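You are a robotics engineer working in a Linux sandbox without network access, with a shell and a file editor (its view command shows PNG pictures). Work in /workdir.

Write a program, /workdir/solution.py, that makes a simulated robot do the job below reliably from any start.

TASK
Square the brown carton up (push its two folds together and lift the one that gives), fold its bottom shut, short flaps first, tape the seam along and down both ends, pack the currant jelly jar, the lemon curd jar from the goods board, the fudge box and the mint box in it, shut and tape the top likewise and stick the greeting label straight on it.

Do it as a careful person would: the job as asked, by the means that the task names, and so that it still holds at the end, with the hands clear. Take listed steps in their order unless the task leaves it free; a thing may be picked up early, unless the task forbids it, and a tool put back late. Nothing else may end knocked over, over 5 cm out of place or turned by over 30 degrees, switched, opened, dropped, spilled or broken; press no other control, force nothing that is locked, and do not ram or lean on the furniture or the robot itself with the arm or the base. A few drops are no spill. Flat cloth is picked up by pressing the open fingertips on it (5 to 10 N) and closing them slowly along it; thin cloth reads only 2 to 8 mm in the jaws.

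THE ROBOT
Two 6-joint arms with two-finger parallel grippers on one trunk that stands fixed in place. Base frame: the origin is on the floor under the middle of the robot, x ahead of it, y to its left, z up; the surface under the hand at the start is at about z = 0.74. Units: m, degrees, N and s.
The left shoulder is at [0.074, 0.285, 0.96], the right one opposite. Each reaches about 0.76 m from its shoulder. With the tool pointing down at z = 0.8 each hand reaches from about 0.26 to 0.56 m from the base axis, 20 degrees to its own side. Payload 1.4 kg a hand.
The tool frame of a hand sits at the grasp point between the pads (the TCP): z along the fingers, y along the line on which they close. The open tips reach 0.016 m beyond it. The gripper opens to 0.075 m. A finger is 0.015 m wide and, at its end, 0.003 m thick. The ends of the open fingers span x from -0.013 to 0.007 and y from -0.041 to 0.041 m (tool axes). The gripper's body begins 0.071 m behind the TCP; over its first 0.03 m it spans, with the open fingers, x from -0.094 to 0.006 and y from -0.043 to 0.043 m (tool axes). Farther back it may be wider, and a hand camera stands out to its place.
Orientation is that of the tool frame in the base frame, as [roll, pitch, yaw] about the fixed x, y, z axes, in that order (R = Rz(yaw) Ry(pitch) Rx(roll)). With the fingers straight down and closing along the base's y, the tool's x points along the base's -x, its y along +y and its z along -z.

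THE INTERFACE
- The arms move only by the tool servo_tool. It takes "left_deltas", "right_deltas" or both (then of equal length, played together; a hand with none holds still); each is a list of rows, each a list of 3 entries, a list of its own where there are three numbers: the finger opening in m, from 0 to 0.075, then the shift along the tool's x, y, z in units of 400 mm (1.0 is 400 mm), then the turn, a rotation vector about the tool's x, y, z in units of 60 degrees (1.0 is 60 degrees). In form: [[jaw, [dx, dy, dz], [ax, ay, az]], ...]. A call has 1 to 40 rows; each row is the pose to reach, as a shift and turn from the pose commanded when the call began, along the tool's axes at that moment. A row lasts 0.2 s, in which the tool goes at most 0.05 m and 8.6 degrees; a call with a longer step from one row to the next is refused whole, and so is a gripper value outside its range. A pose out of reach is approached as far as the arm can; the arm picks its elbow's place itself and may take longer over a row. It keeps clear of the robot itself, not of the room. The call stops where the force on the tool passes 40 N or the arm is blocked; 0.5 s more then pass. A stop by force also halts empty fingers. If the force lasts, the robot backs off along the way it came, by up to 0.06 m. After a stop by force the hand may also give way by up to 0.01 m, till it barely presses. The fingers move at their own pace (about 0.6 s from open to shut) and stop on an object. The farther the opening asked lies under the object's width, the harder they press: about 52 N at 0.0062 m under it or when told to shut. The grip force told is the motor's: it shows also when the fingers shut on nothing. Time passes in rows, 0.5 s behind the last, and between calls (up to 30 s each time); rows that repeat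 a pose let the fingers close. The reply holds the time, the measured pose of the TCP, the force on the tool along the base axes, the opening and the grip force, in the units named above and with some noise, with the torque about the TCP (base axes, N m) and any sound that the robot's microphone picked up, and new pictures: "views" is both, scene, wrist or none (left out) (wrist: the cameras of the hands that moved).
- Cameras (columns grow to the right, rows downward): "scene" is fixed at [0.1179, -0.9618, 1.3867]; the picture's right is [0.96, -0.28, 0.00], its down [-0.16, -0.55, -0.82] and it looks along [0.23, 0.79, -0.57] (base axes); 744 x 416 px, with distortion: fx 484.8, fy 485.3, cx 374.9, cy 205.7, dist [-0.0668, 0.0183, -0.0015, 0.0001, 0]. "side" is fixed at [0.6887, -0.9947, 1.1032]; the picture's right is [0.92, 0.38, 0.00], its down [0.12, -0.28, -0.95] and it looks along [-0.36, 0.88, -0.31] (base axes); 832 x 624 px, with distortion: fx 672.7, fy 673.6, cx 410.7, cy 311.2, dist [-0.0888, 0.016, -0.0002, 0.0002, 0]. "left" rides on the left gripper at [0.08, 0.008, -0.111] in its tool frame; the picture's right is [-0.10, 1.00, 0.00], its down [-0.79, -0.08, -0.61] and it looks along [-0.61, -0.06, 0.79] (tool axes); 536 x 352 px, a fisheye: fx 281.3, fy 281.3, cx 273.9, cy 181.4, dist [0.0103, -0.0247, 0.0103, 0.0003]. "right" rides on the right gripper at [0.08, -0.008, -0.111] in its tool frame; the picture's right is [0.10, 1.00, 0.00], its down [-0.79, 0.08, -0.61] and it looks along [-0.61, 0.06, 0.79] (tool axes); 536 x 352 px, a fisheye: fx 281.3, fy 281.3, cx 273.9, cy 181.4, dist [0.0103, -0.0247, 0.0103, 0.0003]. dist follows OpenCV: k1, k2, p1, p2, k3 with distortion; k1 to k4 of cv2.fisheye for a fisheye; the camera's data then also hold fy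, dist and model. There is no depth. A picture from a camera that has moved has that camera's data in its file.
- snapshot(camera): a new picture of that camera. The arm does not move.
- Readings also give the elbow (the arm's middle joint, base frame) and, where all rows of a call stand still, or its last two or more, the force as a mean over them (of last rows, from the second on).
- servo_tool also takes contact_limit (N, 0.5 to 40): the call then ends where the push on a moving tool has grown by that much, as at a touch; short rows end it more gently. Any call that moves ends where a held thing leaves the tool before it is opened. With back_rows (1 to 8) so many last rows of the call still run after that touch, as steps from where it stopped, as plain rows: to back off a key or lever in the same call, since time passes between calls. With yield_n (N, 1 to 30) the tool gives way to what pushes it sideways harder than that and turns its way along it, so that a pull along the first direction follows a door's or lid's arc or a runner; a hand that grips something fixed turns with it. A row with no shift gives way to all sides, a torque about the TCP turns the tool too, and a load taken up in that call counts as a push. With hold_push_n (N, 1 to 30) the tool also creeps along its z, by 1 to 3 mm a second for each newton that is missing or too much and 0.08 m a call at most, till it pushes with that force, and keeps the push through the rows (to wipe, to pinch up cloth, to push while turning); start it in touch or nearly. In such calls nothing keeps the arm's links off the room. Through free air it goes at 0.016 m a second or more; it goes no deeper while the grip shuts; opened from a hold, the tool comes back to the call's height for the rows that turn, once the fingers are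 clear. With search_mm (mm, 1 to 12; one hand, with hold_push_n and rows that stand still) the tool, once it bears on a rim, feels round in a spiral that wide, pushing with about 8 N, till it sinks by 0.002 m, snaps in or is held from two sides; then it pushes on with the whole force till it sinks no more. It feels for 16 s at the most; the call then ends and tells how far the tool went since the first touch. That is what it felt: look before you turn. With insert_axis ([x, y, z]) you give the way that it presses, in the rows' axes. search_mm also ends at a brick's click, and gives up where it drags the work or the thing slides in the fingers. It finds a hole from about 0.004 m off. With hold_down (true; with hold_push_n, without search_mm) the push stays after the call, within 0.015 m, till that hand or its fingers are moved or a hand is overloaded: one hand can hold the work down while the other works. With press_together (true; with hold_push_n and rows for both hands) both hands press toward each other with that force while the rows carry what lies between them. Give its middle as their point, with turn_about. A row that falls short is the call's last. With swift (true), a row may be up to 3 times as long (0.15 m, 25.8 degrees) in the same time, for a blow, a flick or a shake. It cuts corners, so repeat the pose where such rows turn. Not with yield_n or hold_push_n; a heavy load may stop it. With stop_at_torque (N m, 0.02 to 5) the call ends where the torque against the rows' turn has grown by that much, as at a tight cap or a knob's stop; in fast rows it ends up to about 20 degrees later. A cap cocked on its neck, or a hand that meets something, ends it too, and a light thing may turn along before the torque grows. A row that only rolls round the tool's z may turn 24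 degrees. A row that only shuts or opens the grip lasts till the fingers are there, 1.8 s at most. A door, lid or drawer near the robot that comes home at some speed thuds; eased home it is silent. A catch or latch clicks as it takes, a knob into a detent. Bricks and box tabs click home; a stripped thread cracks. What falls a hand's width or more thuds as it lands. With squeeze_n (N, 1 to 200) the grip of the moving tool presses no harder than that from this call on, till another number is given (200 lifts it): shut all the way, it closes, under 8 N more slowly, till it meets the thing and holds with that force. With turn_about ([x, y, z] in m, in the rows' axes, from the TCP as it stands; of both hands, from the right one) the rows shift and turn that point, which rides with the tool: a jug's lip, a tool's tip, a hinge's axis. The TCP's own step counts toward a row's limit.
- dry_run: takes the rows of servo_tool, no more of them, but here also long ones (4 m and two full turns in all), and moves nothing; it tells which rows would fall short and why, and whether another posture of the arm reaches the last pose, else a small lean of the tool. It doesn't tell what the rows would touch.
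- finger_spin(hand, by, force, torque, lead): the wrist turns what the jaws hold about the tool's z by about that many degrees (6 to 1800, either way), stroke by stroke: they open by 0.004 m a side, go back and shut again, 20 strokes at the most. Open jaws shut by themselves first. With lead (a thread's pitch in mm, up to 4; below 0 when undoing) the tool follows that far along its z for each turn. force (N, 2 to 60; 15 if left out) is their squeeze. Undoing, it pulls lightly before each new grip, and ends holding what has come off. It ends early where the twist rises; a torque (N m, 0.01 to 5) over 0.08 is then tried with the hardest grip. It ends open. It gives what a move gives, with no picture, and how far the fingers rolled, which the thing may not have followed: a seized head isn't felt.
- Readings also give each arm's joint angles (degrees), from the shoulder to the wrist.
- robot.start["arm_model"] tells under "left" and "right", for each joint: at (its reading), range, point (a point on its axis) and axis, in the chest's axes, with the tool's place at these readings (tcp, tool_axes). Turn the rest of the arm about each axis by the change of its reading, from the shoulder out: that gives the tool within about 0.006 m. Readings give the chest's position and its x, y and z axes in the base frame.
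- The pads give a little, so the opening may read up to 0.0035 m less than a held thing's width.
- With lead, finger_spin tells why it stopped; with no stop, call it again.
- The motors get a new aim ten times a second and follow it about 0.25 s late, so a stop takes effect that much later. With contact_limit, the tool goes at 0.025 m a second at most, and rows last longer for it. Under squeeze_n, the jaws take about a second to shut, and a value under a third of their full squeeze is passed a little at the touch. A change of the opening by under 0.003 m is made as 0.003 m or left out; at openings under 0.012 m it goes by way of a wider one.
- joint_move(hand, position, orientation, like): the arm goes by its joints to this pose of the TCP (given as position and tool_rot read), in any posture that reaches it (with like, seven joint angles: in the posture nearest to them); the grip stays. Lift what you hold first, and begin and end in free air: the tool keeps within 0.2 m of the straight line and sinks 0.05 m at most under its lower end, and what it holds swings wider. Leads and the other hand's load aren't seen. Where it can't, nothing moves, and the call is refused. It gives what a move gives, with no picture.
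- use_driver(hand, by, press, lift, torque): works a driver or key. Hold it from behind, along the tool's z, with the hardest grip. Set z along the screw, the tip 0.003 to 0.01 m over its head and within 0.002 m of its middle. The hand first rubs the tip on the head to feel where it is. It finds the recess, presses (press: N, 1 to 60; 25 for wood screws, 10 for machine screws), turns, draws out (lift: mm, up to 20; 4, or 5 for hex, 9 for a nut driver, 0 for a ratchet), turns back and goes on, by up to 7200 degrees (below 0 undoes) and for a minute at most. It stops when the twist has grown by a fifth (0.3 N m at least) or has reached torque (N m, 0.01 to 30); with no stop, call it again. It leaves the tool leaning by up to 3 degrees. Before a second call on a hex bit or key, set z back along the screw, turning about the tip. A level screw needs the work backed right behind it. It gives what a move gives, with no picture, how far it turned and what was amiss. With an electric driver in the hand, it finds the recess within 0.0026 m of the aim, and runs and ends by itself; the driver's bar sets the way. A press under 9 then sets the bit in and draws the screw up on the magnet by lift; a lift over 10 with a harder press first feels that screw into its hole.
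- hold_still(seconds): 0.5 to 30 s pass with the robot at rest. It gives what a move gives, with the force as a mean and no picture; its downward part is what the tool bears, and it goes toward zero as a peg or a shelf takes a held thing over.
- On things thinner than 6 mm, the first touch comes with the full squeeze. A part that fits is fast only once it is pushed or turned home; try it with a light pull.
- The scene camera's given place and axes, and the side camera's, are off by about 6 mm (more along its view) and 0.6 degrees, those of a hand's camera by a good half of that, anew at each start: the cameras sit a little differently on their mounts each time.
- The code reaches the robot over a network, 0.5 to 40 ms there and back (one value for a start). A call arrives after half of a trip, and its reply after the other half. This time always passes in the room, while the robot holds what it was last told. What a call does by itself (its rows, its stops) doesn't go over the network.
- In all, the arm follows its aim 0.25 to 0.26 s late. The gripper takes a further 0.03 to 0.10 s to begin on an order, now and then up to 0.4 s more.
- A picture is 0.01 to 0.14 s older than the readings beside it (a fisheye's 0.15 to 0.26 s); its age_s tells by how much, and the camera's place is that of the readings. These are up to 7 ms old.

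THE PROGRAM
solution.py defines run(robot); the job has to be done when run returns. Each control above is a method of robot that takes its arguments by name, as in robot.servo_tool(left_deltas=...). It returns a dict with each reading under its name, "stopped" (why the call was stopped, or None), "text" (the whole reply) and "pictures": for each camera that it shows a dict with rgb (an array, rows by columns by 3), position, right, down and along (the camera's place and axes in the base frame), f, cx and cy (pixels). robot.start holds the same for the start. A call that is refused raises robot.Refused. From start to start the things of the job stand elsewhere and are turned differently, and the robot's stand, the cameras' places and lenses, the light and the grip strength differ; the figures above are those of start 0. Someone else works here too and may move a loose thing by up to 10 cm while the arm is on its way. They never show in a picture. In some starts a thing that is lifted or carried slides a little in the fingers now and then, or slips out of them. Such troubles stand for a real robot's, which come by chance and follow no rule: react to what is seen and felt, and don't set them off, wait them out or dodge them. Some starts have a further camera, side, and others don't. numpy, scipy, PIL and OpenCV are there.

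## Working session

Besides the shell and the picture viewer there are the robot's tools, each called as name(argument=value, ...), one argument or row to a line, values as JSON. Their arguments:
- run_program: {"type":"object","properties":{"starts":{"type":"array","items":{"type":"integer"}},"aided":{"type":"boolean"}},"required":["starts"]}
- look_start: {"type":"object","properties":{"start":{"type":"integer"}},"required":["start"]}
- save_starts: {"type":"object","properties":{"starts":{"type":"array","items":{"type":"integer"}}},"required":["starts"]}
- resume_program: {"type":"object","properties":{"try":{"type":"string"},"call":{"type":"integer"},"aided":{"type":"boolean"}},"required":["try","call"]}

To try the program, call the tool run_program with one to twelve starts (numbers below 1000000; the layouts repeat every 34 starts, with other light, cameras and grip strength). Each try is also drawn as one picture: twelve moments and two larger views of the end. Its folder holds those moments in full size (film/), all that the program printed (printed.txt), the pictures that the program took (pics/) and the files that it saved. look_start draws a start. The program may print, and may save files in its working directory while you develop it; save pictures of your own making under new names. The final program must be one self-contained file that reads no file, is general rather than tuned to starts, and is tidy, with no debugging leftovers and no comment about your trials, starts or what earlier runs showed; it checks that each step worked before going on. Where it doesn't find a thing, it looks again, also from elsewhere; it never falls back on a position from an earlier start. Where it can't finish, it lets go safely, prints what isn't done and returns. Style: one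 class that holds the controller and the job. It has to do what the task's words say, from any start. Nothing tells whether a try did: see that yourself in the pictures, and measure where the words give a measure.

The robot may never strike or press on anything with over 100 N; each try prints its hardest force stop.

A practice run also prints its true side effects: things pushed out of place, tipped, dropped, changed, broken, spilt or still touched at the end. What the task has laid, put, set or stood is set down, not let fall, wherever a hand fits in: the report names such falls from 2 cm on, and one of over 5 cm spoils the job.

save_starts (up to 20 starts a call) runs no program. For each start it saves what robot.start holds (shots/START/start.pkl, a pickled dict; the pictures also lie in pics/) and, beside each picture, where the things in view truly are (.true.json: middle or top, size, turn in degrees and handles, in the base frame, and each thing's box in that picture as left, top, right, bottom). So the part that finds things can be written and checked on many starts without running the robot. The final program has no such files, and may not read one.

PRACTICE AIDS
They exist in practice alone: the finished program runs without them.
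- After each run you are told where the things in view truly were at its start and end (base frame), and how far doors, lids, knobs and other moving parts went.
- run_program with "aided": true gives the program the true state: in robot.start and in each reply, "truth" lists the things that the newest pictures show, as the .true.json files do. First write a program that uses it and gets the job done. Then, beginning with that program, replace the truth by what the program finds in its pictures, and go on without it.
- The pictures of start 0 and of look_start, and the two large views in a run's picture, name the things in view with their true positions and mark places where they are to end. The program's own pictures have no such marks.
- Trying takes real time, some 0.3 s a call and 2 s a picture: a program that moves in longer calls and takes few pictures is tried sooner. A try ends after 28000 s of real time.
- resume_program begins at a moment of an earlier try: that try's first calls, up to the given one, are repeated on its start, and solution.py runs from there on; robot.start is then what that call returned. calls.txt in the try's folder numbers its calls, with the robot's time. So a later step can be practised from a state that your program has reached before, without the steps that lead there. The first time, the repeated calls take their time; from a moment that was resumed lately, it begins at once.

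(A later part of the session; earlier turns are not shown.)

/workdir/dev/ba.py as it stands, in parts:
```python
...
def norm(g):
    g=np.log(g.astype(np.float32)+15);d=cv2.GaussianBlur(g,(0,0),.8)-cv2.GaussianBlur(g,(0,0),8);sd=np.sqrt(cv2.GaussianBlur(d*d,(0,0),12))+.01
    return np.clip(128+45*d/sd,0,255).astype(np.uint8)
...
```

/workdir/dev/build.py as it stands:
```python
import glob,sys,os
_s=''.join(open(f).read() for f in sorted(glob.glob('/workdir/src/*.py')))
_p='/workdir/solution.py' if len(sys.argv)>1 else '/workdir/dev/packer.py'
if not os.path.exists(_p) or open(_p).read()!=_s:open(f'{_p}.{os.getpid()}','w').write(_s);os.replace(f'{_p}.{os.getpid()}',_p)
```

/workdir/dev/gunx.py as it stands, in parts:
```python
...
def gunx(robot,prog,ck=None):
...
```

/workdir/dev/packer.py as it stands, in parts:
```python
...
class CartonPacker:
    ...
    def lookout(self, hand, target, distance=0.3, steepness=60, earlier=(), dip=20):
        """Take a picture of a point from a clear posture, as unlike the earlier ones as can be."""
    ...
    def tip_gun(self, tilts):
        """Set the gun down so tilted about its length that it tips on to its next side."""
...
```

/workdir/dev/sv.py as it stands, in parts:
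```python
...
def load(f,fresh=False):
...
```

```bash
cd /workdir; cat src/20_*.py src/50_*.py
```

```text
    # ------------------------------------------------------------------ motion

    def strain(self, hand, q):
        """How far the command has to lead a hand to make its forces; over 1, the arm might be taken for blocked."""
        shift = np.linalg.norm(self.jacobian(hand, q)[:3] @ (self.burden(hand, q) / JOINT_STIFFNESS))
        force = np.linalg.norm(sum(force for force, _ in self.forces(hand)))
        return (shift - LEAD_PER_NEWTON * force) / self.greatest_lead

    def command(self, hand, q):
        """The pose to send so that the soft arm comes to rest at the true joint angles q."""
        lead = self.burden(hand, q) / JOINT_STIFFNESS / max(1, self.strain(hand, q))
        q = q - self.offset[hand] - self.give(hand, q) + self.trim[hand] + JOINT_LAG * self.sense[hand] + lead
        q = np.clip(q, JOINT_RANGE[:, 0] + 0.01, JOINT_RANGE[:, 1] - 0.01)
        return inverse(self.stand[hand]) @ self.forward(hand, q)

    def play(self, paths, hold=0, push=None, **options):
        """Run joint paths of equal length, a row for each entry; False if the robot stopped short.

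        push gives for each hand the force (N) that it is to exert by the end, or a list of forces along the way.
        """
        rows = {}
        for hand, path in paths.items():
            rows[hand], last = [], self.goal[hand]
            forces = np.vstack([self.push[hand], (push or {}).get(hand, self.push[hand])])
            for k, q in enumerate(list(path) + [path[-1]] * hold):
                at = (len(forces) - 1) * (k + 1) / len(path)
                self.push[hand] = np.array([np.interp(at, np.arange(len(forces)), part) for part in forces.T])
                self.sense[hand] = np.clip(self.sense[hand] + (q - last) / JOINT_LAG, -1, 1)
                rows[hand].append(self.command(hand, q))
                last = q
        if not self.send(rows, **options):
            return False
        for hand, path in paths.items():
            self.goal[hand] = path[-1]
        return True

    def send(self, rows, last_jaw=None, **options):
        """Run rows of commanded poses; with last_jaw the fingers change their opening only at the end."""
        rows = self.thinned(rows)
        count = len(next(iter(rows.values())))
        size = -(-count // -(-count // 40))
        for first in range(0, count, size):
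            deltas = {}
            for hand, poses in rows.items():
                local = inverse(self.sent[hand]) @ np.array(poses[first:first + size])
                deltas[hand + "_deltas"] = []
                for k, step in enumerate(local, first):
                    if last_jaw is not None and k >= count - 3:
                        self.jaw[hand] = last_jaw
                    shift, turn = step[:3, 3] / 0.4, np.degrees(rotvec(step[:3, :3])) / 60
                    deltas[hand + "_deltas"].append([float(self.jaw[hand]), shift.tolist(), turn.tolist()])
            self.reply = self.robot.servo_tool(**deltas, **options)
            for line in re.findall("heard: (.*)", self.reply["text"]):
                self.sounds += re.findall("[a-z]+", line)
            for hand in (h for h in HANDS if self.load[h] is not None):
                if (self.width(hand) < 0.6 * self.load[hand].width - 0.0005
                        or f"({hand} hand): the held thing left" in str(self.reply["stopped"])):
                    self.lose(hand)
            if "blocked" in str(self.reply["stopped"]) and max(self.strain(h, self.goal[h]) for h in rows) > 0.9:
                self.greatest_lead = max(0.9 * self.greatest_lead, 0.7 * GREATEST_LEAD)
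            if self.reply["stopped"] or "out of reach" in self.reply["text"]:
                self.resync(HANDS if self.reply["stopped"] else rows)
                return False
            for hand in rows:
                self.sent[hand] = rows[hand][first:first + size][-1]
        return True

    def lose(self, hand):
        """A thing has slipped out of a hand: it is to be looked for below."""
        load, self.load[hand] = self.load[hand], None
        frame = self.tool(hand) @ load.frame
        self.resync(HANDS)
        self.fallen = load.name, hand
        self.note(load.name, self.resting(frame) if load.name == "carton" else self.grounded(load.name, frame))
        raise RuntimeError(f"the {load.name} has slipped out of the {hand} hand")

    def thinned(self, rows):
        """The same rows with more put in wherever a step is longer than the robot takes."""
        out = {hand: [] for hand in rows}
        last = {hand: self.sent[hand] for hand in rows}
        for step in zip(*rows.values()):
            step = dict(zip(rows, step))
            count = max(self.row_count(last[hand], step[hand], 0.245, 42) for hand in rows)
            for hand in rows:
                out[hand] += [blend(last[hand], step[hand], (i + 1) / count) for i in range(count)]
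            last = step
        return out

    @staticmethod
    def row_count(a, b, speed, turn_speed):
        shift = np.linalg.norm(b[:3, 3] - a[:3, 3]) / speed
        turn = np.degrees(np.linalg.norm(rotvec(b[:3, :3] @ a[:3, :3].T))) / turn_speed
        return max(1, int(np.ceil(max(shift, turn) / 0.2 - 1e-6)))

    def resync(self, hands):
        """After a stop the robot's aim is unknown: set it anew where the arms have come to rest."""
        for hand in hands:
            self.push[hand], self.trim[hand], self.sense[hand] = np.zeros(3), np.zeros(6), np.zeros(6)
            self.goal[hand] = self.joints(hand)
            anew = self.sent[hand] = self.command(hand, self.goal[hand])
            angles = Rotation.from_matrix(anew[:3, :3]).as_euler("xyz", degrees=True).tolist()
            try:
                self.reply = self.robot.joint_move(hand=hand, position=anew[:3, 3].tolist(), orientation=angles,
                                                   like=list(self.reply[hand + "_joint angles"]))
            except self.robot.Refused:
                self.sent[hand] = self.read_pose(hand)

    def line(self, left=None, right=None, speed=0.1, turn_speed=35, **options):
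        """Move through tool poses in straight pieces; given both, the hands keep in step."""
        stops = {h: np.reshape(p, (-1, 4, 4)) for h, p in zip(HANDS, (left, right)) if p is not None}
        paths, last = {h: [] for h in stops}, {h: self.aimed(h) for h in stops}
        for step in zip(*stops.values()):
            step = dict(zip(stops, step))
            count = max(self.row_count(last[h], step[h], speed, turn_speed) for h in stops)
            for h in stops:
                q, margin = self.solve(h, np.array([blend(last[h], step[h], (i + 1) / count) for i in range(count)]))
                if margin.min() < -6:
                    raise RuntimeError(f"a place is out of the {h} arm's reach")
                paths[h] += list(q)
            last = step
        return self.play(paths, **options)

    @staticmethod
    def feasible(plan, what):
        if plan.worth < -0.05:
            raise RuntimeError(f"the arms cannot {what}")
        return plan

    def sweep(self, corners, speed=0.22, **options):
        """Move one or both arms through joint-space corners."""
        paths = {}
        for hand, points in corners.items():
            q = np.vstack([np.linspace(a, b, 30)[1:] for a, b in zip(points, points[1:])])
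            q = np.vstack([points[0], q])
            tools = self.forward(hand, q)
            shift = np.linalg.norm(np.diff(tools[:, :3, 3], axis=0), axis=1) / speed
            turn = np.linalg.norm(rotvec(tools[1:, :3, :3] @ np.swapaxes(tools[:-1, :3, :3], 1, 2)), axis=1) / 0.68
            paths[hand] = (q, np.r_[0, np.cumsum(np.maximum(shift, turn) + 1e-9)])
        count = int(max(clock[-1] for _, clock in paths.values()) / 0.2) + 1
        return self.play({hand: np.array([np.interp(np.linspace(0, clock[-1], count + 1)[1:], clock, q[:, j])
                                          for j in range(6)]).T for hand, (q, clock) in paths.items()}, **options)

    def go(self, hand, tool, jaw=None, speed=0.22, hold=0, **options):
        """Bring a hand to a pose by a way that keeps clear of all obstacles."""
        target, margin = self.solve(hand, tool)
        if margin < -2:
            raise RuntimeError(f"a place is out of the {hand} arm's reach")
        widest = self.jaw[hand] if jaw is None else max(jaw, self.jaw[hand])
        corners = self.route(hand, target, jaw=widest, **options)
        self.trim[hand] = np.zeros(6)
        if not self.sweep({hand: corners}, speed, hold=2 if jaw not in (None, self.jaw[hand]) else hold, last_jaw=jaw):
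            raise RuntimeError(f"the {hand} arm was stopped on its way")

    def settle(self, *hands, within=0.002, tries=2):
        """Shake the joints' friction out of free hands until they stand where they were asked to."""
        for attempt in range(tries):
            off = [h for h in hands if np.linalg.norm(self.miss(h)) > within]
            if not off:
                return
            rows = {}
            for hand in off:
                self.trim[hand] += 0.6 * (self.goal[hand] - self.joints(hand)) * (attempt > 0)
                way = np.where(self.sense[hand] < 0, -1, 1)
                self.sense[hand] = np.zeros(6)
                rows[hand] = [self.command(hand, self.goal[hand] - size * way * JOINT_LAG)
                              for size in (2.3, -2.3, 1.8, -1.5, 1.2, -1.0, 0)]
            self.send(rows)

    def lean(self, rows=4, **push):
        """Let standing hands exert forces."""
        return self.play({hand: [self.goal[hand]] * rows for hand in push}, push=push)

    def miss(self, hand):
        """How far the point that bears on the work stands from where it was asked to."""
        return place(self.tool(hand), self.bearing[hand]) - place(self.aimed(hand), self.bearing[hand])

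    def grip(self, hand, jaw, rows=4, **options):
        self.jaw[hand] = jaw
        self.play({hand: [self.goal[hand]]}, hold=rows - 1, **options)
        return self.width(hand)

    def rest(self, *hands):
        """Take hands out of the way, high on their own sides."""
        for hand in hands:
            self.go(hand, self.forward(hand, np.radians(REST[hand])))

    def make_way(self, hand, tools):
        """Send the other arm to rest if it stands near poses that this one is to take."""
        if self.apart(hand, *self.arm_balls(hand, self.solve(hand, tools)[0])).min() < 0.06:
            self.rest(MATE[hand])

    def point(self, hand, local=TIP * UP):
        """Where a point of the tool is now."""
        return place(self.tool(hand), local)

    # ------------------------------------------------------------------ matching shapes to pictures

    @staticmethod
    def tones(rgb):
        """Redness, blueness and lightness of colours, on a log scale."""
        return np.log(rgb.astype(np.float32) + 10) @ np.float32([[1, 0, 0], [-1, -1, 1], [0, 1, 0]])

    def slopes(self, rgb):
        """Colour gradients as complex numbers (down the rows + i along them), in units of the picture's grain."""
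        tones = cv2.GaussianBlur(self.tones(rgb) * np.float32([1.5, 1.5, 1]), (0, 0), 0.9)
        slopes = cv2.Sobel(tones, -1, 0, 1) + np.complex64(1j) * cv2.Sobel(tones, -1, 1, 0)
        return slopes / (2 * np.median(np.linalg.norm(slopes[::3, ::3], axis=-1)) + 0.004)

    @staticmethod
    def edge_field(slopes, floor=1.0):
        """Strength and doubled direction of the edges, much the same for faint and for strong ones."""
        field = (slopes ** 2).sum(-1) / (cv2.GaussianBlur((np.abs(slopes) ** 2).sum(-1), (0, 0), 2.5) + floor)
        field = np.dstack([field.real, field.imag]).astype(np.float32)
        return field - cv2.GaussianBlur(field, (0, 0), 8)

    @staticmethod
    def outline(parts, spacing=0.006):
        """Points and directions along the edges of boxes and the upper rims of round parts."""
        points, ways = [], []
        for part in parts:
            half = part.half
            if part.rounding:
                axes = spin(2, np.linspace(0, 360, int(9 * half[0] / spacing) + 6, endpoint=False))
                lines = [(axes @ (half * [1, 0, 1]), axes[..., 1])]
            else:
                lines = []
                for axis, signs in itertools.product(np.flatnonzero(half > 0.005), lattice([1, -1], [1, -1])):
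                    count, way = int(2 * half[axis] / spacing), np.eye(3)[axis]
                    along = ((np.arange(count) + 0.5) * 2 / count - 1)[:, None] * way
                    if axis or signs[1] not in part.seamless:
                        lines.append((half * (np.insert(signs, axis, 0) + along), np.tile(way, (count, 1))))
            points += [place(part.frame, line) for line, _ in lines]
            ways += [way @ part.frame[:3, :3].T for _, way in lines]
        return np.vstack(points), np.vstack(ways)

    @staticmethod
    def in_sight(eye, points, solids):
        """Which points have no solid between them and the eye."""
        free = np.ones(len(points), bool)
        for solid in solids:
            start = (points - solid.frame[:3, 3]) @ solid.frame[:3, :3]
            way = (eye - points) @ solid.frame[:3, :3] + 1e-12
            half = solid.half - 0.0002 - np.array([0.3, 0.3, 0]) * solid.rounding
            times = np.array([(-half - start) / way, (half - start) / way])
            enter, leave = times.min(0).max(1), times.max(0).min(1)
            free &= (enter > leave) | (leave < 0) | (enter > 1)
        return free

    def sighted(self, view, points, ways, solids):
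        """Which edge points a picture shows, and the doubled direction across each edge there."""
        uv = self.project(view, points)
        along = (self.project(view, points + 0.001 * ways) - uv) @ [1j, 1]
        seen = self.resample(view, points[None])[1][0] & self.in_sight(view.frame[:3, 3], points, solids)
        seen &= np.abs(along) * np.linalg.norm(points - view.frame[:3, 3], axis=1) > 0.0003 * view.focal[0]
        across = -(along[seen] / np.abs(along[seen])) ** 2
        return seen, np.c_[across.real, across.imag]

    def support(self, view, points, across, blur=0.0):
        """How well edge points [option, point] lie on a picture's edges, blurred by so many metres."""
        if not view.fields:
            view.fields[0] = self.edge_field(self.slopes(view.rgb))
        width = round(blur * view.focal[0] / np.linalg.norm(points[0].mean(0) - view.frame[:3, 3]))
        if width not in view.fields:
            view.fields[width] = cv2.GaussianBlur(view.fields[0], (0, 0), width) * np.hypot(1, width / 1.3)
        values, seen = self.resample(view, points, view.fields[width])
        return (values * across).sum(-1) * seen

    def occluders(self, name):
        return [box for key, box in self.obstacles.items() if not key.startswith((name, "table", "leaflet"))]

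    def match(self, views, name, parts, frame, reach=0.012, turn=6.0, finest=0.0015):
        """Slide and turn a shape on its level until its edges lie on the pictures': its frame and how well it fits."""
        steps = np.array(list(itertools.product(range(-3, 4), range(-3, 4), range(-3, 4) if turn else [0]))) / 3
        while True:
            local, ways = self.outline(parts, 0.006 if reach < 0.006 else 0.012)
            frames = pose(frame[:3, 3] + steps * [reach, reach, 0], spin(2, steps[:, 2] * turn) @ frame[:3, :3])
            solids = self.posed(parts, frame) + self.occluders(name)
            total, count = np.zeros(len(steps)), 0
            for view in views:
                seen, across = self.sighted(view, place(frame, local), ways @ frame[:3, :3].T, solids)
                if seen.any():
                    total += self.support(view, place(frames, local[seen]), across, reach / 4).sum(1)
                    count += seen.sum()
            frame = frames[np.argmax(total - 1e-6 * np.abs(steps).sum(1))]
            if reach < finest:
                return frame, total.max() / (count + 0.1 * len(local))
            reach, turn = reach / 2.5, turn / 2.5

    @staticmethod
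    def posed(parts, frame):
        return [block(frame @ part.frame, 2 * part.half, part.rounding, part.seamless) for part in parts]

    def level_field(self, views, points):
        """The edges that all pictures agree on at a level grid of points."""
        total, weights = 0, 0.5
        for view in views:
            rgb, seen = self.resample(view, points)
            steep = unit(view.frame[:3, 3] - points)[..., 2]
            weight = cv2.erode(np.float32(seen * np.clip(3 * steep - 1, 0, 1)), np.ones((5, 5)))[..., None]
            if weight.any():
                tones = cv2.GaussianBlur(self.tones(rgb) * np.float32([1.5, 1.5, 1]), (0, 0), 0.7)
                slopes = cv2.Sobel(tones, -1, 0, 1) + np.complex64(1j) * cv2.Sobel(tones, -1, 1, 0)
                total = total + weight * slopes / np.hypot(np.linalg.norm(slopes, axis=-1, keepdims=True), 0.15)
                weights = weights + weight
        return self.edge_field(total / weights + np.zeros(points.shape), 0.03)

    def likely_places(self, views, parts, frame, reach, turns, count=25):
        """Frames within reach of a given one at which a shape's top outline is seen, the likeliest first."""
        points, ways = self.outline(self.posed(parts, frame), 0.002)
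        top = (points[:, 2] > points[:, 2].max() - 0.013) & (np.abs(ways[:, 2]) < 0.2)
        top &= self.in_sight(frame[:3, 3] + 50 * UP, points, self.posed(parts, frame))
        level, points, ways = points[top, 2].mean(), (points[top] - frame[:3, 3]) @ [1, 1j, 0], ways[top] @ [1, 1j, 0]
        step = max(0.002, np.abs(points).max() / 65)
        half = int(np.abs(points).max() / step) + 3
        far = np.broadcast_to(reach, 2) + half * step
        grid = self.grid(pose(np.r_[frame[:2, 3], level]), (-far[0], far[0]), (-far[1], far[1]), step)
        field = cv2.GaussianBlur(self.level_field(views, grid), (0, 0), 0.8)
        angles = np.arange(-turns, turns + 0.01, 2.5 * np.degrees(1 / half))
        scores = []
        for turn in np.exp(1j * np.radians(angles)):
            at, across = points * turn / step + half * (1 + 1j), -(ways * turn) ** 2 / len(points)
            pattern = np.zeros((2 * half + 1, 2 * half + 1, 2), np.float32)
            np.add.at(pattern, tuple(np.rint([at.real, at.imag]).astype(int)), np.c_[across.real, across.imag])
            scores.append(cv2.matchTemplate(field, pattern, cv2.TM_CCORR))
        best, which = np.max(scores, 0), np.argmax(scores, 0)
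        peaks = sorted(zip(*np.nonzero(best >= cv2.dilate(best, np.ones((9, 9))))), key=lambda at: -best[at])[:count]
        return [(pose(np.r_[grid[i + half, j + half, :2], frame[2, 3]], spin(2, angles[which[i, j]]) @ frame[:3, :3]),
                 best[i, j]) for i, j in peaks]

    def hue_share(self, views, frame, hues):
        """For each point of a frame that should have a hue and is in view: the share of pictures that agree."""
        shares = []
        for hue, point in hues:
            points, agree = self.grid(pose(place(frame, point)), (-0.005, 0.006), (-0.005, 0.006), 0.005), [[0] * 3]
            for view in views:
                rgb, seen = self.resample(view, points)
                agree.append((self.tones(rgb[seen]) - self.wood[view.name]) @ HUES[hue] > 1)
            shares += [np.concatenate(agree).mean()] * (sum(map(len, agree)) > 3)
        return shares or [0.0 if hues else 1.0]
```

```bash
cd /workdir; cat src/55_*.py src/90_*.py; cat dev/gunx.py dev/t_gun.py; cat solution.py; cat tmp/stub.py
```

```text
    # ------------------------------------------------------------------ the things on the table

    def parts(self, name):
        return list(self.plates(self.shear, self.bends).values()) if name == "carton" else self.shapes[name][0]

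    def gun_rest(self):
        """The tape gun's own frame in the level one in which it is noted."""
        return self.parts("tape gun")[0].frame @ inverse(SHAPES["tape gun"][0][0].frame)

    def forget(self, name):
        """A thing that is in the hand, or gone, is no obstacle."""
        self.obstacles = {key: box for key, box in self.obstacles.items() if not key.startswith(name)}

    def note(self, name, frame):
        """Record where a thing stands."""
        self.forget(name)
        self.at[name] = frame
        parts = self.plates(self.shear, self.bends) if name == "carton" else dict(enumerate(self.parts(name)))
        if name == "tape gun":
            parts["frame"] = block(self.gun_rest() @ pose([0.06, -0.035, 0.029], spin(2, -25)), [0.12, 0.05, 0.058])
        if name == "label":
            self.obstacles["feeder"] = block(frame @ pose([0.0255, 0, 0.037]), [0.118, 0.12, 0.074])
        self.obstacles.update(zip((f"{name} {key}" for key in parts), self.posed(parts.values(), frame)))

    def is_over(self, frame, name):
        """Whether a frame stands over the goods board, or over the upright carton."""
        size = [LENGTH, WIDTH, 1] if name == "carton" else [0.18, 0.18, 1]
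        return bool(self.distance(frame[:3, 3], block(self.at[name], size)) < 0)

    def grounded(self, name, frame):
        """A thing's frame set level on what lies below it."""
        raised = name in GOODS and (self.is_over(frame, "goods board") or self.is_over(frame, "carton"))
        return pose(np.r_[frame[:2, 3], TABLE + BOARD * raised], spin(2, heading(frame[:3, 0])))

    def search(self, views, name, frame, reach):
        """The places within reach of a frame where the pictures may show a thing, the likeliest first."""
        parts, hues, period = self.shapes.get(name, (self.parts(name), [], 360))
        lying = parts is LYING_JAR
        on_edge = name == "tape gun" and abs(self.gun_rest()[2, 2]) < 0.5
        plan = LYING_PLAN if lying else HANDLE_PLAN if on_edge else parts
        places = self.likely_places(views, plan, frame, reach, period / 2, 100 if on_edge else 25)
        if lying or name == "label":
            places = [(at @ pose([0, y, 0], spin(2, turn)), score) for at, score in places
                      for y in ((0, -0.012, 0.012) if lying else [0]) for turn in (0, 180)]
        taken = [at[:2, 3] for other, at in self.at.items() if other not in (name, "carton", "goods board")]
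        rated = [(score ** 2 * min(share + 0.1, 0.4), at) for at, score in places
                 if all(np.linalg.norm(at[:2, 3] - spot) > 0.045 for spot in taken)
                 for share in [min(self.hue_share(views, at, hues))] if share > 0.1]
        return [at for _, at in sorted(rated, key=lambda pair: -pair[0])]

    def rate(self, views, name, frame, reach):
        """A thing's best frame near a given one, and how well its edges and hues fit there."""
        parts, hues, period = self.shapes.get(name, (self.parts(name), [], 360))
        found = [self.match(views, name, parts, frame, far, 500 * far * (period > 0)) for far in (reach, 2.5 * reach)]
        frame, fit = max(found, key=lambda pair: pair[1])
        return frame, fit - 0.22 * (max(self.hue_share(views, frame, hues)) <= 0.1)

    def is_plain(self, name):
        """Whether a thing, as it lies, shows long clear edges from close by, so that a better fit is asked of it."""
        return name.endswith(("box", "gun")) or self.lies(name)

    def confirm(self, views, name, frame, reach=0.012):
        """A thing's exact frame if it plainly stands near the given one, else None."""
        frame, fit = self.rate(views, name, frame, reach)
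        return frame if fit - 0.25 * self.is_plain(name) > LIKELY else None

    def discover(self, views, name, frame, reach):
        """Look for a thing within reach of a frame, lying in any way that it can; says whether it is found."""
        found = [(None, LIKELY, self.shapes[name])]
        for shape in (SHAPES[name], *TIPPED.get(name, ())):
            self.shapes[name] = shape
            for at in self.search(views, name, frame, reach)[:10 if self.lies(name) else 3]:
                at, fit = self.rate(views, name, self.grounded(name, at), 0.008)
                found.append((at, fit - 0.25 * self.is_plain(name), shape))
        frame, _, self.shapes[name] = max(found, key=lambda entry: entry[1])
        if frame is not None:
            self.note(name, frame)
        return frame is not None

    def take_stock(self, views, points):
        """Find the table's edge, the leaflet and all the things of the job."""
        wood = self.grid(pose(TABLE * UP), (0.35, 0.65), (-0.6, 0.3), 0.01)
        for hand in HANDS:
            samples = [self.resample(view, wood) for view in views if view.name == hand]
            self.wood[hand] = np.median(np.vstack([self.tones(rgb[seen]) for rgb, seen in samples]), 0)
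        nearest = np.sort(points[self.on_table(points, True), 0])[2]
        rim = self.grid(pose(TABLE * UP), (nearest - 0.07, nearest + 0.03), (-0.6, 0.2), 0.003)
        self.edge = rim[self.level_field(views, rim)[2:-6, :, 0].mean(1).argmax() + 2, 0, 0]
        self.obstacles["table"] = brick([self.edge + 0.5, 0, TABLE - 0.1], [1.0, 2.0, 0.2])
        self.note_leaflet(points)
        for name in ("tape gun", "label", "fudge box", "mint box", "currant jelly jar", "lemon curd jar", "carton"):
            start = pose([0.5, -0.15, TABLE + BOARD * (name in GOODS)])
            if name == "carton":
                start = self.lying(start)
            for spot in (None, (0.4, 0.15), (0.4, -0.4), (0.6, 0.1), (0.55, -0.25), (0.3, -0.1)):
                if spot:
                    views = views + [self.lookout("left" if spot[1] > -0.15 else "right", np.r_[spot, TABLE])]
                places = self.search(views, name, start, (0.35, 0.6))
                frame, fit = self.rate(views, name, places[0], 0.005) if places else (None, 0)
                if fit > LIKELY:
                    self.note(name, frame)
                    break
            else:
                raise RuntimeError(f"the {name} is not found")
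        middle = pose(np.r_[np.mean([self.at[name][:2, 3] for name in GOODS], 0), TABLE], self.at["mint box"][:3, :3])
        self.note("goods board", self.match(views, "goods board", self.parts("goods board"), middle, 0.008, 3)[0])

    def note_leaflet(self, points):
        """The leaflet is the largest leaning plane among the points above the table."""
        points = points[(np.abs(points - [0.75, -0.3, TABLE + 0.17]) < [0.3, 0.4, 0.15]).all(1)]
        if len(points) < 30:
            return
        a, b, c = points[np.random.default_rng(0).integers(len(points), size=(3, 500))]
        normals = unit(np.cross(b - a, c - a) + 1e-9 * UP)
        inside = (np.abs(((points - a[:, None]) * normals[:, None]).sum(-1)) < 0.003) & (np.abs(normals[:, 2:]) < 0.8)
        points = points[inside[inside.sum(1).argmax()]]
        normal = np.linalg.svd(points - points.mean(0))[2][2]
        face = pose(points.mean(0), aim(normal * np.sign(normal[2]), UP))
        low, high = np.percentile(place(inverse(face), points)[:, 1], [3, 97])
        middle = [(TABLE + 0.12 - face[2, 3]) / face[2, 0], (low + high) / 2, -0.05]
        self.obstacles["leaflet"] = block(face @ pose(middle), [0.38, max(high - low + 0.12, 0.47), 0.1])

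    def lookout(self, hand, target, distance=0.3, steepness=60, earlier=(), dip=20):
        """Take a picture of a point from a clear posture, as unlike the earlier ones as can be."""
        azimuth = heading(target - self.base[hand])
        axes = attitude(*np.meshgrid(azimuth + np.arange(-75, 76, 15), np.arange(-45, 61, 15),
                                     np.arange(-120, 121, 30))).reshape(-1, 3, 3)
        sight = np.tile(axes @ spin(1, -dip)[:, 2], (2, 1))
        away = np.repeat([distance, 1.25 * distance], len(axes))
        eyes = target - away[:, None] * sight
        tools = pose(eyes - np.tile(axes @ self.mount[hand][:3, 3], (2, 1)), np.tile(axes, (2, 1, 1)))
        effort = np.abs(self.solve(hand, tools)[0] - self.goal[hand]).max(1)
        cost = (np.degrees(np.arcsin(-sight[:, 2])) - steepness) ** 2 / 40000 + 0.1 * (away - distance) + 0.004 * effort
        for view in earlier:
            cost = cost + 0.05 * np.maximum(sight @ unit(target - view.frame[:3, 3]) - 0.6, 0)
        best = self.choose(hand, tools[:, None], cost, enough=0.045, jaw=0)[0]
        self.go(hand, tools[best], 0, hold=2)
        return self.snap(hand)

    def locate(self, name, hand, steepness=60):
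        """Look a thing up afresh; it may have been moved, or have fallen."""
        views, last, long = [], self.at[name], name == "tape gun"
        self.rest(MATE[hand])
        for attempt, aside in enumerate([(0, 0)] * 3 + [(0, 0.13), (0, -0.13), (0.1, 0), (-0.1, 0)]):
            spot = last[:3, 3] + np.r_[aside, 0.04] - 0.04 * long * last[:3, 0]
            views.append(self.lookout(hand, spot, 0.25 + 0.05 * min(attempt, 2), steepness, views))
            frame = None if self.fallen else self.confirm(views, name, last)
            if frame is not None:
                self.note(name, frame)
            if frame is not None or attempt and self.discover(views, name, last, 0.1 + 0.03 * attempt + 0.08 * long):
                return self.at[name]
        raise RuntimeError(f"the {name} is not found again")

    def reach_for(self, name, plan, jaw, back):
        """Bring an open hand just short of a thing and look that it is still there: the plan, made exact."""
        for attempt in range(4):
            frame, chosen = self.at[name], plan()
            hand, near = chosen.hand, backed(frame @ chosen.grip, back)
            self.make_way(hand, near)
            self.go(hand, near, jaw)
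            self.settle(hand)
            seen = self.confirm([self.snap(hand)], name, frame, 0.008)
            if seen is not None:
                self.note(name, seen)
                if np.abs(seen - frame)[:2, 3].max() > 0.005:
                    self.line(**{hand: backed(seen @ chosen.grip, back)}, speed=0.06)
                return chosen
            if np.abs(self.locate(name, hand) - frame)[:2, 3].max() < 0.005 and attempt:
                self.go(hand, near, jaw)
                self.settle(hand)
                return chosen
        raise RuntimeError(f"the {name} is not where the hand looks for it")

    # ------------------------------------------------------------------ the job

    def look_around(self):
        """Calibrate the arms and cameras and find all things."""
        views = self.survey()
        points = self.calibrate(views)
        self.take_stock([view for view in views if view.name in HANDS], points)

    def steps(self):
        return [("looking over the table", self.look_around),
                ("squaring the carton", self.square),
                ("standing it bottom up", lambda: self.bring("bottom", 0.02, 7)),
                ("folding its bottom", lambda: self.fold("bottom")),
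                ("taping its bottom", lambda: self.tape("bottom")),
                ("turning it over", self.turn_over),
                *((f"packing the {name}", lambda name=name: self.pack(name)) for name in GOODS),
                ("folding its top", lambda: self.fold("top")),
                ("taping its top", lambda: self.tape("top")),
                ("sticking the label on", self.stick_label),
                ("putting the tape gun back", self.return_gun),
                ("taking the hands clear", lambda: self.rest(*HANDS))]

    def let_go(self):
        """Draw both hands off the work, set down what they bear where they took it, and take them clear."""
        for hand in HANDS[::-1]:
            back, up = options([0, 0.03, 0.06], [0, 0.03, 0.06, 0.09])
            tool = self.aimed(hand)
            tools = pose(tool[:3, 3] + np.outer(up, UP) - np.outer(back, tool[:3, 2]), tool[:3, :3])
            clear = tools[self.choose(hand, tools[:, None], 0.05 * np.hypot(back, up), 0.03)[0]]
            if self.load[hand] is None:
                self.leave(hand, min(self.width(hand) + 0.02, OPEN) if self.width(hand) > 0.001 else 0, clear)
            else:
                self.lean(**{hand: 0 * UP})
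                self.line(**{hand: clear})
        for hand in HANDS:
            if self.load[hand] is not None:
                self.put_down(hand, self.at[self.load[hand].name], min(self.width(hand) + 0.025, OPEN))
        self.rest(*HANDS)

    def recover(self):
        """Let go, and measure the carton anew: it may have slid, tipped, sheared or opened its flaps."""
        if "goods board" not in self.at:
            return self.let_go()
        frame, end = self.at["carton"], "top" if "bottom" in self.taped else "bottom"
        long, short = ([(end, side) for side in sides if self.bends[end, side] > 0 and end not in self.tacked]
                       for sides in (("front", "back"), ("left", "right")))
        self.bends.update({key: min(self.bends[key], 48) for key in long})
        if all(load is None or load.name != "carton" for load in self.load.values()):
            self.note("carton", frame)
        self.let_go()
        name, hand = self.fallen or (None, None)
        tipped = [self.tipped(frame, k) for k in (1, 2, 3) if name == "carton" or end == "top" and not self.packed]
        self.inspect(frame, 14 * (not self.tacked), long or short, tipped)
        if name in SHAPES:
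            if self.is_over(self.locate(name, hand, 80 if name in GOODS else 60), "carton") and name in GOODS:
                self.packed += (name,)
        if name == "tape gun":
            self.right_gun()
            if "top" not in self.taped and np.linalg.norm((self.at[name] - self.parking_place())[:2, 3]) > 0.08:
                self.move_gun(self.parking_place())
        self.fallen = None

    def attempt(self, name, step):
        """Try a step a few times; says whether it was done."""
        for tries in range(10):
            try:
                if tries:
                    self.recover()
                step()
                return True
            except Exception as trouble:
                self.report(name, trouble)
        return False

    @staticmethod
    def report(name, trouble):
        print(f"Trouble in {name}: {trouble}.")

    def run(self):
        steps = self.steps()
        while steps and self.attempt(*steps[0]):
            steps.pop(0)
        if steps:
            try:
                self.let_go()
            except Exception as trouble:
                self.report("letting go", trouble)
            print("Not done: " + "; ".join(name for name, _ in steps) + ".")
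        else:
            print("The carton is packed, taped and labelled.")

"practice of the recovery of a fallen gun"
import sys;sys.path.insert(0,'/workdir/dev')
from trial import *
G='tape gun'
FLATBOTH=([block(p.frame@pose(matrix=w),2*p.half,p.rounding) for p in SHAPES[G][0] for w in [np.eye(3)]+[DOWN]*(p.rounding>0)],SHAPES[G][1],360)
def kind(s):
    sh=s.shapes[G];return 'A' if sh is SHAPES[G] or sh is FLATBOTH else 'BCD'[[sh is t for t in TIPPED[G]].index(True)]
def true_gun(t):
    c,h=np.array(t['centre']),np.array(t['handles'][0]);k='A' if t['tilt']<30 else 'B' if t['tilt']>150 else 'C' if h[2]<.772 else 'D'
    rest=np.eye(4) if k=='A' else GUN_RESTS['BCD'.index(k)];A=place(rest,[[-.0333,-.007,.029],[-.127,-.025,.029]])
    R=spin(2,heading(c-h)-heading(A[0]-A[1]));return k,pose(np.r_[(c-R@A[0])[:2],.74],R)
class GX(Trial):
    def check(s,name):
        t=s.seen.get('red tape gun')
        if name==G and t:
            k,T=true_gun(t);F=s.at[G];s.say('found',kind(s),fmt(F[:2,3],1e3),round(heading(F[:3,0])),'true',k,'err',fmt((F-T)[:2,3],1e3),round(wrap(heading(F[:3,0])-heading(T[:3,0]))),t['centre'],t['tilt'],t['handles'])
    def confirm(s,views,name,frame,*a):
        F=X.confirm(s,views,name,frame,*a);s.say('confirm',kind(s),len(views),f'fit {s.fits:.2f}','NO' if F is None else 'moved'+fmt((F-frame)[:2,3],1e3))
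        for v in views:v.fields={}
        pickle.dump(dict(V=views,last=frame,t=s.seen.get('red tape gun'),wood=s.wood,at=s.at,obstacles=s.obstacles),open(f'conf{s.robot.n}.pkl','wb'));return F
    def locate(s,name,*a):
        s.seen={};V=[];snap=s.snap;s.snap=lambda n:V.append(snap(n)) or V[-1];last=s.at[name]
        try:X.locate(s,name,*a)
        except RuntimeError as e:s.say('LOCATE FAILED',e)
        finally:del s.snap
        for v in V:v.fields={}
        t=s.seen.get('red tape gun');pickle.dump(dict(V=V,last=last,t=t,wood=s.wood,at=s.at,obstacles=s.obstacles),open(f'gun{s.robot.n}.pkl','wb'));s.say('views',len(V));s.check(name)
        if t:
            k,T=true_gun(t)
            if k!=kind(s) or np.abs(s.at[G]-T)[:2,3].max()>.02:s.say('USING TRUTH');s.shapes[G]=SHAPES[G] if k=='A' else TIPPED[G]['BCD'.index(k)];s.note(G,T)
        return s.at[name]
    def plan_tipping(s,tilts):
        sh=s.shapes[G]
        if sh is SHAPES[G]:s.shapes[G]=FLATBOTH
        p=super().plan_tipping(np.array(tilts));s.shapes[G]=sh;F=p.frame
        s.say('plan',kind(s),f"w{p.worth*1e3:.0f} at{fmt(F[:3,3],1e3)} h{heading(F[:3,0]):.0f} tilt{np.degrees(np.arctan2(F[2,1],F[2,2])):.0f} g{fmt(p.grip[:3,2],100)}{'+' if p.grip[0,0]>0 else '-'}");return p
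    def drop(s,turn,tilt):
        s.take_gun(True);L=s.load['right'].frame
        x,y,h=options([.42,.46],[-.47,-.51],[90,105,120,135]);F=pose(np.c_[x,y,0*x+.9],spin(2,h+turn)@spin(1,tilt)@aim(EY,-UP))
        low=place(F,GUN_BALLS[:,:3])[...,2].min(1)-.02;F[:,2,3]+=.78-low
        T=F@inverse(L);s.go('right',T[s.choose('right',T[:,None],0,.02)[0]]);s.grip('right',.07,6)
        try:s.lose('right')
        except RuntimeError:s.recover()
def gunx(robot,prog,ck=None):
    b=GX(robot,ck);b.verbose=('put_down','grasp')
    if not ck:b.look_around();b.ck('s0');b.move_gun(b.parking_place());b.ck('parked')
    for st in prog:
        b.say('---',st)
        try:
            if st=='right':b.right_gun()
            elif st=='park':b.move_gun(b.parking_place())
            elif st[0]=='drop':b.drop(*st[1:])
            else:b.tip_gun(st)
        except Exception as e:b.report(st,e);b.let_go();b.locate(G,'right')
        if time.time()-T0>600:break
import sys;sys.path.insert(0,'/workdir/dev')
from gunx import *
from exp import Fake
b=GX(Fake(3));rows=[]
for f in sys.argv[1:]:
    d=pickle.load(open(f'/workdir/runs/{f}.pkl','rb'));b.obstacles=d['obstacles'];b.at=d['at'];b.wood=d['wood'];k,T=true_gun(d['t']);V=d['V']
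    print(f,k,fmt(T[:2,3],1e3),round(heading(T[:3,0])),'last',fmt(d['last'][:2,3],1e3),d['t']['centre'],d['t']['handles'])
    for n in range(2,min(len(V),5)+1) if len(V)>1 else [1]:
        o=[]
        for kk,sh in zip('ABCD',[SHAPES[G]]+TIPPED[G]):
            b.shapes[G]=sh;t=time.time();P=b.search(V[:n],G,d['last'],.18+.03*(n-1));t=time.time()-t
            rank=[i for i,p in enumerate(P) if np.abs(p-T)[:2,3].max()<.04 and abs(wrap(heading(p[:3,0])-heading(T[:3,0])))<20]
            fits=[b.rate(V[:n],G,b.grounded(G,p),.008)[1] for p in P[:3]]
            o.append(f"{kk} n{len(P)} rank{rank[:1]} {fmt(fits,100)} {t:.1f}s")
            if kk==k:o.append(f'TRUE {b.rate(V[:n],G,T,.008)[1]:.2f} hue{fmt(b.hue_share(V[:n],T,sh[1]),100)}')
        print(' ',n,*o,sep=' | ',flush=True)
    b.shapes[G]=SHAPES[G] if k=='A' else TIPPED[G]['BCD'.index(k)];F=b.rate(V,G,T,.008)[0]
    part=b.posed(b.parts(G),F);P,W=b.outline(part,.004);ims=[]
    for v in V[:4]:
        im=cv2.resize(v.rgb,None,fx=2,fy=2);seen,ac=b.sighted(v,P,W,part+b.occluders(G))
        s=b.support(v,P[None,seen],ac,.0002)[0] if seen.any() else []
        c=b.project(v,place(F,[[-.04,0,.04]]))[0]*2
        for (x,y),q in zip(b.project(v,P)[seen]*2+.5,s):cv2.circle(im,(int(x),int(y)),1,(0,255,0) if q>.3 else (0,0,255),-1)
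        x,y=np.clip(c-200,0,[im.shape[1]-400,im.shape[0]-400]).astype(int);ims.append(im[y:y+400,x:x+400])
    rows.append(np.hstack(ims+[0*ims[0]]*(4-len(ims))))
cv2.imwrite('/workdir/tmp/o.png',np.vstack(rows)[...,::-1])
import sys;sys.path.insert(0,'/workdir/dev')
from gunx import *
def run(robot):
    me=int(os.getcwd().split('_start')[-1])
    if me==92:
        Trial.cap=640;trial(robot,stop=4,verbose=('tack',))
    else:gunx(robot,{90:[[72,78],[50,60,70],'right'],91:[[-72,-78],'right',('drop',0,30)],85:[('drop',0,15),('drop',0,50)]}[me])
import sys;sys.path.insert(0,'/workdir/dev')
from trial import *
def run(robot): trial(robot)
```

```bash
cd /workdir; cat > /tmp/e.py <<'EOF'
import sys;sys.path.insert(0,'/workdir/dev'); from sub import sub
sub('76_','else 0.031, 200','else 0.034, 200','self.tip_gun([-72, -78] if up < -0.5','self.tip_gun([78, 84] if up < -0.5')
sub('55_','views.append(self.lookout(hand, spot, 0.25 + 0.05 * min(attempt, 2), steepness, views))','views.append(self.lookout(hand, spot, 0.25 + 0.05 * (1 + long) * min(attempt, 2), steepness, views))')
sub('00_','for x in (-0.13, -0.17)], 360)','for x in (-0.11, -0.14, -0.17)], 360)')
sub('20_','''        """Move one or both arms through joint-space corners."""''','''        """Move one or both arms through joint-space corners; a loaded one slows down toward the end."""''',
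'''            shift = np.linalg.norm(np.diff(tools[:, :3, 3], axis=0), axis=1) / speed
''','''            shift = np.linalg.norm(np.diff(tools[:, :3, 3], axis=0), axis=1)
            shift *= (1 + 3 * (self.load[hand] is not None) * np.exp(-np.cumsum(shift[::-1])[::-1] / 0.025)) / speed
''')
EOF
python3 /tmp/e.py; python3 dev/build.py; awk 'length>120' src/*.py
cat > solution.py <<'EOF'
import sys;sys.path.insert(0,'/workdir/dev')
from gunx import *
def run(robot):
    me=int(os.getcwd().split('_start')[-1])
    gunx(robot,{90:[[84,88],'right',('drop',0,70)],91:[[-78,-84],[-50,-60,-70],'right'],85:[[86,90],[50,60,70],'right'],87:[('drop',0,-20),('drop',20,40)]}[me])
EOF
cat dev/trial.py; cat dev/exp.py | head -80
```

```text
"runs the job's steps with checkpoints and compares what is seen with the truth"
import sys;sys.path.insert(0,'/workdir/dev')
from exp import *
from paper import true_frame,TN
import time,traceback
def fmt(v,k=1):return '['+' '.join(f'{x:.0f}' for x in np.ravel(v)*k)+']'
T0=time.time()
Unfinished=RuntimeError
class Cap(BaseException):pass
class Trial(X):
    last_fit=0;cap=2300;verbose=();seen={}
    def say(s,*a,quiet=False):
        a=(f"[{s.robot.n}] {s.reply['time']:.0f}s"+(f" real {time.time()-T0:.0f} cpu {time.process_time():.0f}" if a[0]=='CK' else ''),*a)
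        print(*a,file=open('log.txt','a'))
        if not quiet:print(*a)
    def snap(s,n):
        v=super().snap(n);s.seen={**s.seen,**s.robot.truth};return v
    def true_carton(s):
        t=s.seen;a=[t[k]['now'] if 'back' not in k else 180-t[k]['now'] for k in t if k.endswith('wall')];sh=90-a[0] if a else s.shear
        A,B,bends=[],[],{}
        for k in HINGE:
            n='brown carton'+('' if k=='front' else f' {k} wall')
            if n in t:A.append(s.wall(k,sh)[0][:3,3]);B.append(t[n]['centre'])
            for e in ENDS:
                f=t.get(f'brown carton {k} {e} flap')
                if f:F=s.flap(e,k,f['now'],sh);A+=[F[:3,3],place(F,[0,0,.038])];B+=[f['pivot'],f['centre']];bends[e,k]=f['now']
        if len(A)<4:return None
        A,B=np.array(A),np.array(B);R=Rotation.align_vectors(B-B.mean(0),A-A.mean(0))[0].as_matrix();F=pose(B.mean(0)-R@A.mean(0),R)
        if F[:3,0]@s.at['carton'][:3,0]<0:F=F@pose(matrix=spin(2,180));bends={(e,OPPOSITE[k]):v for (e,k),v in bends.items()}
        return F,sh,bends
    def compare(s,tag,F=None):
        T=s.true_carton();F=s.at['carton'] if F is None else F
        if T is None:return s.say(tag,'no truth')
        calm=np.abs((F-T[0])[:3,3]).max()<.009 and np.linalg.norm(rotvec(F[:3,:3]@T[0][:3,:3].T))<.05 and s.last_fit>.45 and tag.endswith(('(1)','(2)')) and tag.startswith(('pack','lower_in','crease','fold'))
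        s.say(tag,fmt(F[:3,3],1e3),round(heading(F[:3,0])),'err',fmt((F-T[0])[:3,3],1e3),fmt(np.degrees(rotvec(F[:3,:3]@T[0][:3,:3].T))),f'shear {s.shear:.0f}/{T[1]:.0f} fit {s.last_fit:.2f}',
              ' '.join(f'{e[0]}{k[0]}{s.bends[e,k]:.0f}/{v:.0f}' for (e,k),v in T[2].items() if (abs(v)>4 or s.bends[e,k]) and not (e=='bottom' and s.at['carton'][2,2]>-.5 and v>85)),quiet=calm)
    def inspect(s,expected,*a,**k):
        s.seen={};k0=getattr(s,'looks',0);V=[];snap=s.snap
        s.snap=lambda n:V.append(snap(n)) or V[-1]
        before=dict(shear=s.shear,bends=dict(s.bends),obstacles=dict(s.obstacles))
        try:return super().inspect(expected,*a,**k)
        finally:
            del s.snap;s.compare(f'{sys._getframe(1).f_code.co_name}({len(V)})')
            for v in V:v.fields={}
            pickle.dump(dict(V=V,expected=expected,a=a,k=k,before=before,truth=s.true_carton(),got=s.at['carton']),open(f'look{s.robot.n}.pkl','wb'))
    def locate(s,name,*a):
        s.seen={};F=super().locate(name,*a);s.check(name);return F
    def report(s,name,e):
        s.say('TROUBLE',name,repr(e),[f'{f.name}:{f.lineno}' for f in traceback.extract_tb(e.__traceback__)[1:]]);s.ck(f'trouble{s.robot.n}')
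    def confirm(s,views,name,frame,*a):
        F=super().confirm(views,name,frame,*a)
        if frame is not None:
            e=''
            if TN.get(name,name) in s.seen and name!='carton':
                T=true_frame(s.seen,name);G=frame if F is None else F;e=f"err{fmt((G-T)[:2,3],1e3)} {wrap(heading(G[:3,0])-heading(T[:3,0]),SHAPES[name][2] or 1):.0f}"
            s.say('confirm',name,len(views),f'fit {s.fits:.2f}','NO' if F is None else 'moved'+fmt((F-frame)[:2,3],1e3),e,quiet=F is not None)
        return F
    def recognise(s,*a,**k):
        s.last_fit=0;return super().recognise(*a,**k)
    def size_up(s,*a,**k):
        r=super().size_up(*a,**k);s.last_fit=max(s.last_fit,r[1]);return r
    def gauge_gun(s):
        A=s.load['right'].frame;s.seen={};V=[];snap=s.snap;s.snap=lambda n:V.append(snap(n)) or V[-1]
        try:super().gauge_gun()
        finally:del s.snap
        D=inverse(A)@s.load['right'].frame;t=s.seen.get('red tape gun');W=s.tool('right')@s.load['right'].frame;e=''
        if t:e=f"truth centre{fmt(place(inverse(W),t['centre'])-[-.0333,-.007,.029],1e3)} handle{fmt(place(inverse(W),t['handles'][0]),1e3)}"
        big=np.abs(place(D,ROLLER)-ROLLER).max()>.003
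        s.say('gauge',f'n{len(s.gun_marks[0])} hub',fmt(place(D,.029*UP)-.029*UP,1e3),f'turn {np.degrees(rotvec(D[:3,:3]))[1]:.1f} roller',fmt(place(D,ROLLER)-ROLLER,1e3),e,quiet=not big and 'gauge' not in s.verbose)
        V[0].fields={};pickle.dump(dict(V=V[0],tool=s.tool('right'),A=A,got=s.load['right'].frame,t=t),open(f'gauge{s.robot.n}.pkl','wb'))
    def match(s,*a,**k):
        r=super().match(*a,**k);s.fits=r[1];return r
    def check(s,name):
        if TN.get(name,name) in s.seen:
            T=true_frame(s.seen,name);F=s.at[name];s.say('found',name,fmt(F[:2,3],1e3),'err',fmt((F-T)[:2,3],1e3),round(wrap(heading(F[:3,0])-heading(T[:3,0]),SHAPES[name][2] or 1)))
    def look_around(s):
        s.seen=dict(s.robot.truth);super().look_around();s.compare('flat')
        pickle.dump(dict(edge=s.edge,leaflet=s.obstacles.get('leaflet'),at=s.at,T=s.seen),open('room.pkl','wb'))
    def play(s,paths,**k):
        if s.reply['time']>s.cap:raise Cap
        heard=len(s.sounds);r=super().play(paths,**k);f=sys._getframe(1)
        while f.f_code.co_name in('line','lean','grip','play'):f=f.f_back
        while f.f_code.co_name in('sweep','go','roll','dab','bear','stamp','<genexpr>','hover','poise') :f=f.f_back
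        s.say(f'{f.f_code.co_name}:{f.f_lineno}',*[f"{h[0]}{fmt(s.point(h,s.bearing[h]),1e3)} e{fmt(s.miss(h),1e3)} o{np.linalg.norm((s.sent[h]-s.read_pose(h))[:3,3])*1e3:.0f}/{np.degrees(np.linalg.norm(rotvec(s.sent[h][:3,:3]@s.read_pose(h)[:3,:3].T))):.0f} r{np.degrees(np.linalg.norm(rotvec(s.tool(h)[:3,:3]@s.aimed(h)[:3,:3].T))):.0f} w{s.width(h)*1e3:.1f}"+(f" F{fmt(s.reply[h+'_ft_force'])} q{fmt(np.degrees(s.solve(h,s.stand[h]@s.sent[h])[0]-s.solve(h,s.stand[h]@s.read_pose(h))[0]))}" if s.push[h].any() else '') for h in paths],*s.sounds[heard:],'' if r else 'STOP '+str(s.reply['stopped']),quiet=r and f.f_code.co_name not in s.verbose)
        return r
    def ck(s,name):
        d={k:v for k,v in s.__dict__.items() if k not in('robot','verbose')};d['n']=s.robot.n;d['truth']=s.robot.truth
        pickle.dump(d,open(name+'.pkl','wb'));s.say('CK',name,quiet=True)
def trial(robot,ck=None,stop=99,verbose=(),cls=Trial):
    me=os.getcwd().split('_start')[-1]
    if isinstance(ck,dict):ck=ck[int(me)];ck=f"{ck.split('/')[0]}_start{me}/{ck.split('/')[1]}"
    import shutil;shutil.copy('/workdir/dev/packer.py','packer_copy.txt');b=cls(robot,ck);b.verbose=verbose
    for k,(name,step) in list(enumerate(b.steps()))[int(ck.split('/s')[-1])+1 if ck else 0:stop+1]:
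        try:
            if not b.attempt(name,step):raise Unfinished('given up')
        except (Exception,Cap) as e:
            b.say('FAILED',name,repr(e),[f'{f.name}:{f.lineno}' for f in traceback.extract_tb(e.__traceback__)[1:]]);b.ck('failed');break
        b.ck(f's{k}')
    return b
"development harness: logs calls, checkpoints state, prints truth"
import os,sys,pickle,subprocess
exec(open('/workdir/dev/build.py').read().replace('len(sys.argv)>1','False'))
from packer import *
np.set_printoptions(precision=4,suppress=True,linewidth=170)
HZ=dict(front=.051,back=.051,left=.047,right=.047)
CACHE={}
class Proxy:
    def __init__(s,robot,n=0): s.r=robot;s.start=robot.start;s.Refused=getattr(robot,'Refused',Exception);s.n=n;s.truth={}
    def __getattr__(s,k):
        if k.startswith('__'):raise AttributeError(k)
        def f(**kw):
            r=getattr(s.r,k)(**kw);s.n+=1
            if r.get('truth'):s.truth={t['name']:t for t in r['truth']}
            ex=[l for l in r['text'].split('\n') if l and not l.startswith(('time','left_','right_','chest','left joints allow','right joints allow','truth','taken','stops so far','stopped in'))]
            if ex or r['stopped']:print(f'   [{s.n}]',r['stopped'],ex,r['left_ft_force'],r['right_ft_force'],file=open('log.txt','a'))
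            return r
        return f
class Fake:
    def __init__(s,n): s.start=pickle.load(open(f'/workdir/shots/{n}/start.pkl','rb'))
class X(CartonPacker):
    def __init__(s,robot,ck=None):
        super().__init__(Proxy(robot))
        if ck:
            d=pickle.load(open('/workdir/runs/'+ck+'.pkl','rb'));s.robot.n=d.pop('n');s.robot.truth=d.pop('truth',{});s.__dict__.update(d)
            for o in s.obstacles.values():o.__dict__.setdefault('seamless',())
        else:
            s.robot.truth={t['name']:t for t in robot.start.get('truth',[])}
    def ck(s,name):
        d={k:v for k,v in s.__dict__.items() if k not in('robot','box')};d['n']=s.robot.n;d['truth']=s.robot.truth
        pickle.dump(d,open(name+'.pkl','wb'));print('CK',name,'call',s.robot.n,'t',s.reply['time'])
    def rep(s,tag='',hs=HANDS):
        o=f"[{s.robot.n}] {s.reply['time']:.0f}s {tag}"
        for h in hs:
            T=s.tool(h);A=s.aimed(h);t=place(T,[0,0,TIP])
            o+=f" |{h[0]} tip{t.round(3)} e{((t-place(A,[0,0,TIP]))*1000).round(0)} r{np.degrees(rotvec(T[:3,:3]@A[:3,:3].T)).round(0)} F{np.round(s.reply[h+'_ft_force'])} w{s.width(h)*1000:.1f}"
        print(o.replace('. ',' ').replace('.]',']').replace('  ',' ').replace('  ',' '))
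    def state(s,c='scene'):
        v=s.snap(c);o=''
        for n,t in sorted(s.robot.truth.items()):
            if n=='brown carton':o=f"C{t['centre']} yaw{t['yaw']} tilt{t['tilt']} "+o
            elif 'now' in t:o+=' '+''.join(w[0] if w!='back' else 'K' for w in n.split()[2:])+f"={t['now']:.0f}"
            elif 'gun' in n:o+=f" gun{t['centre']} {t['yaw']} {t['tilt']}"
        print('     ',o);return v
```

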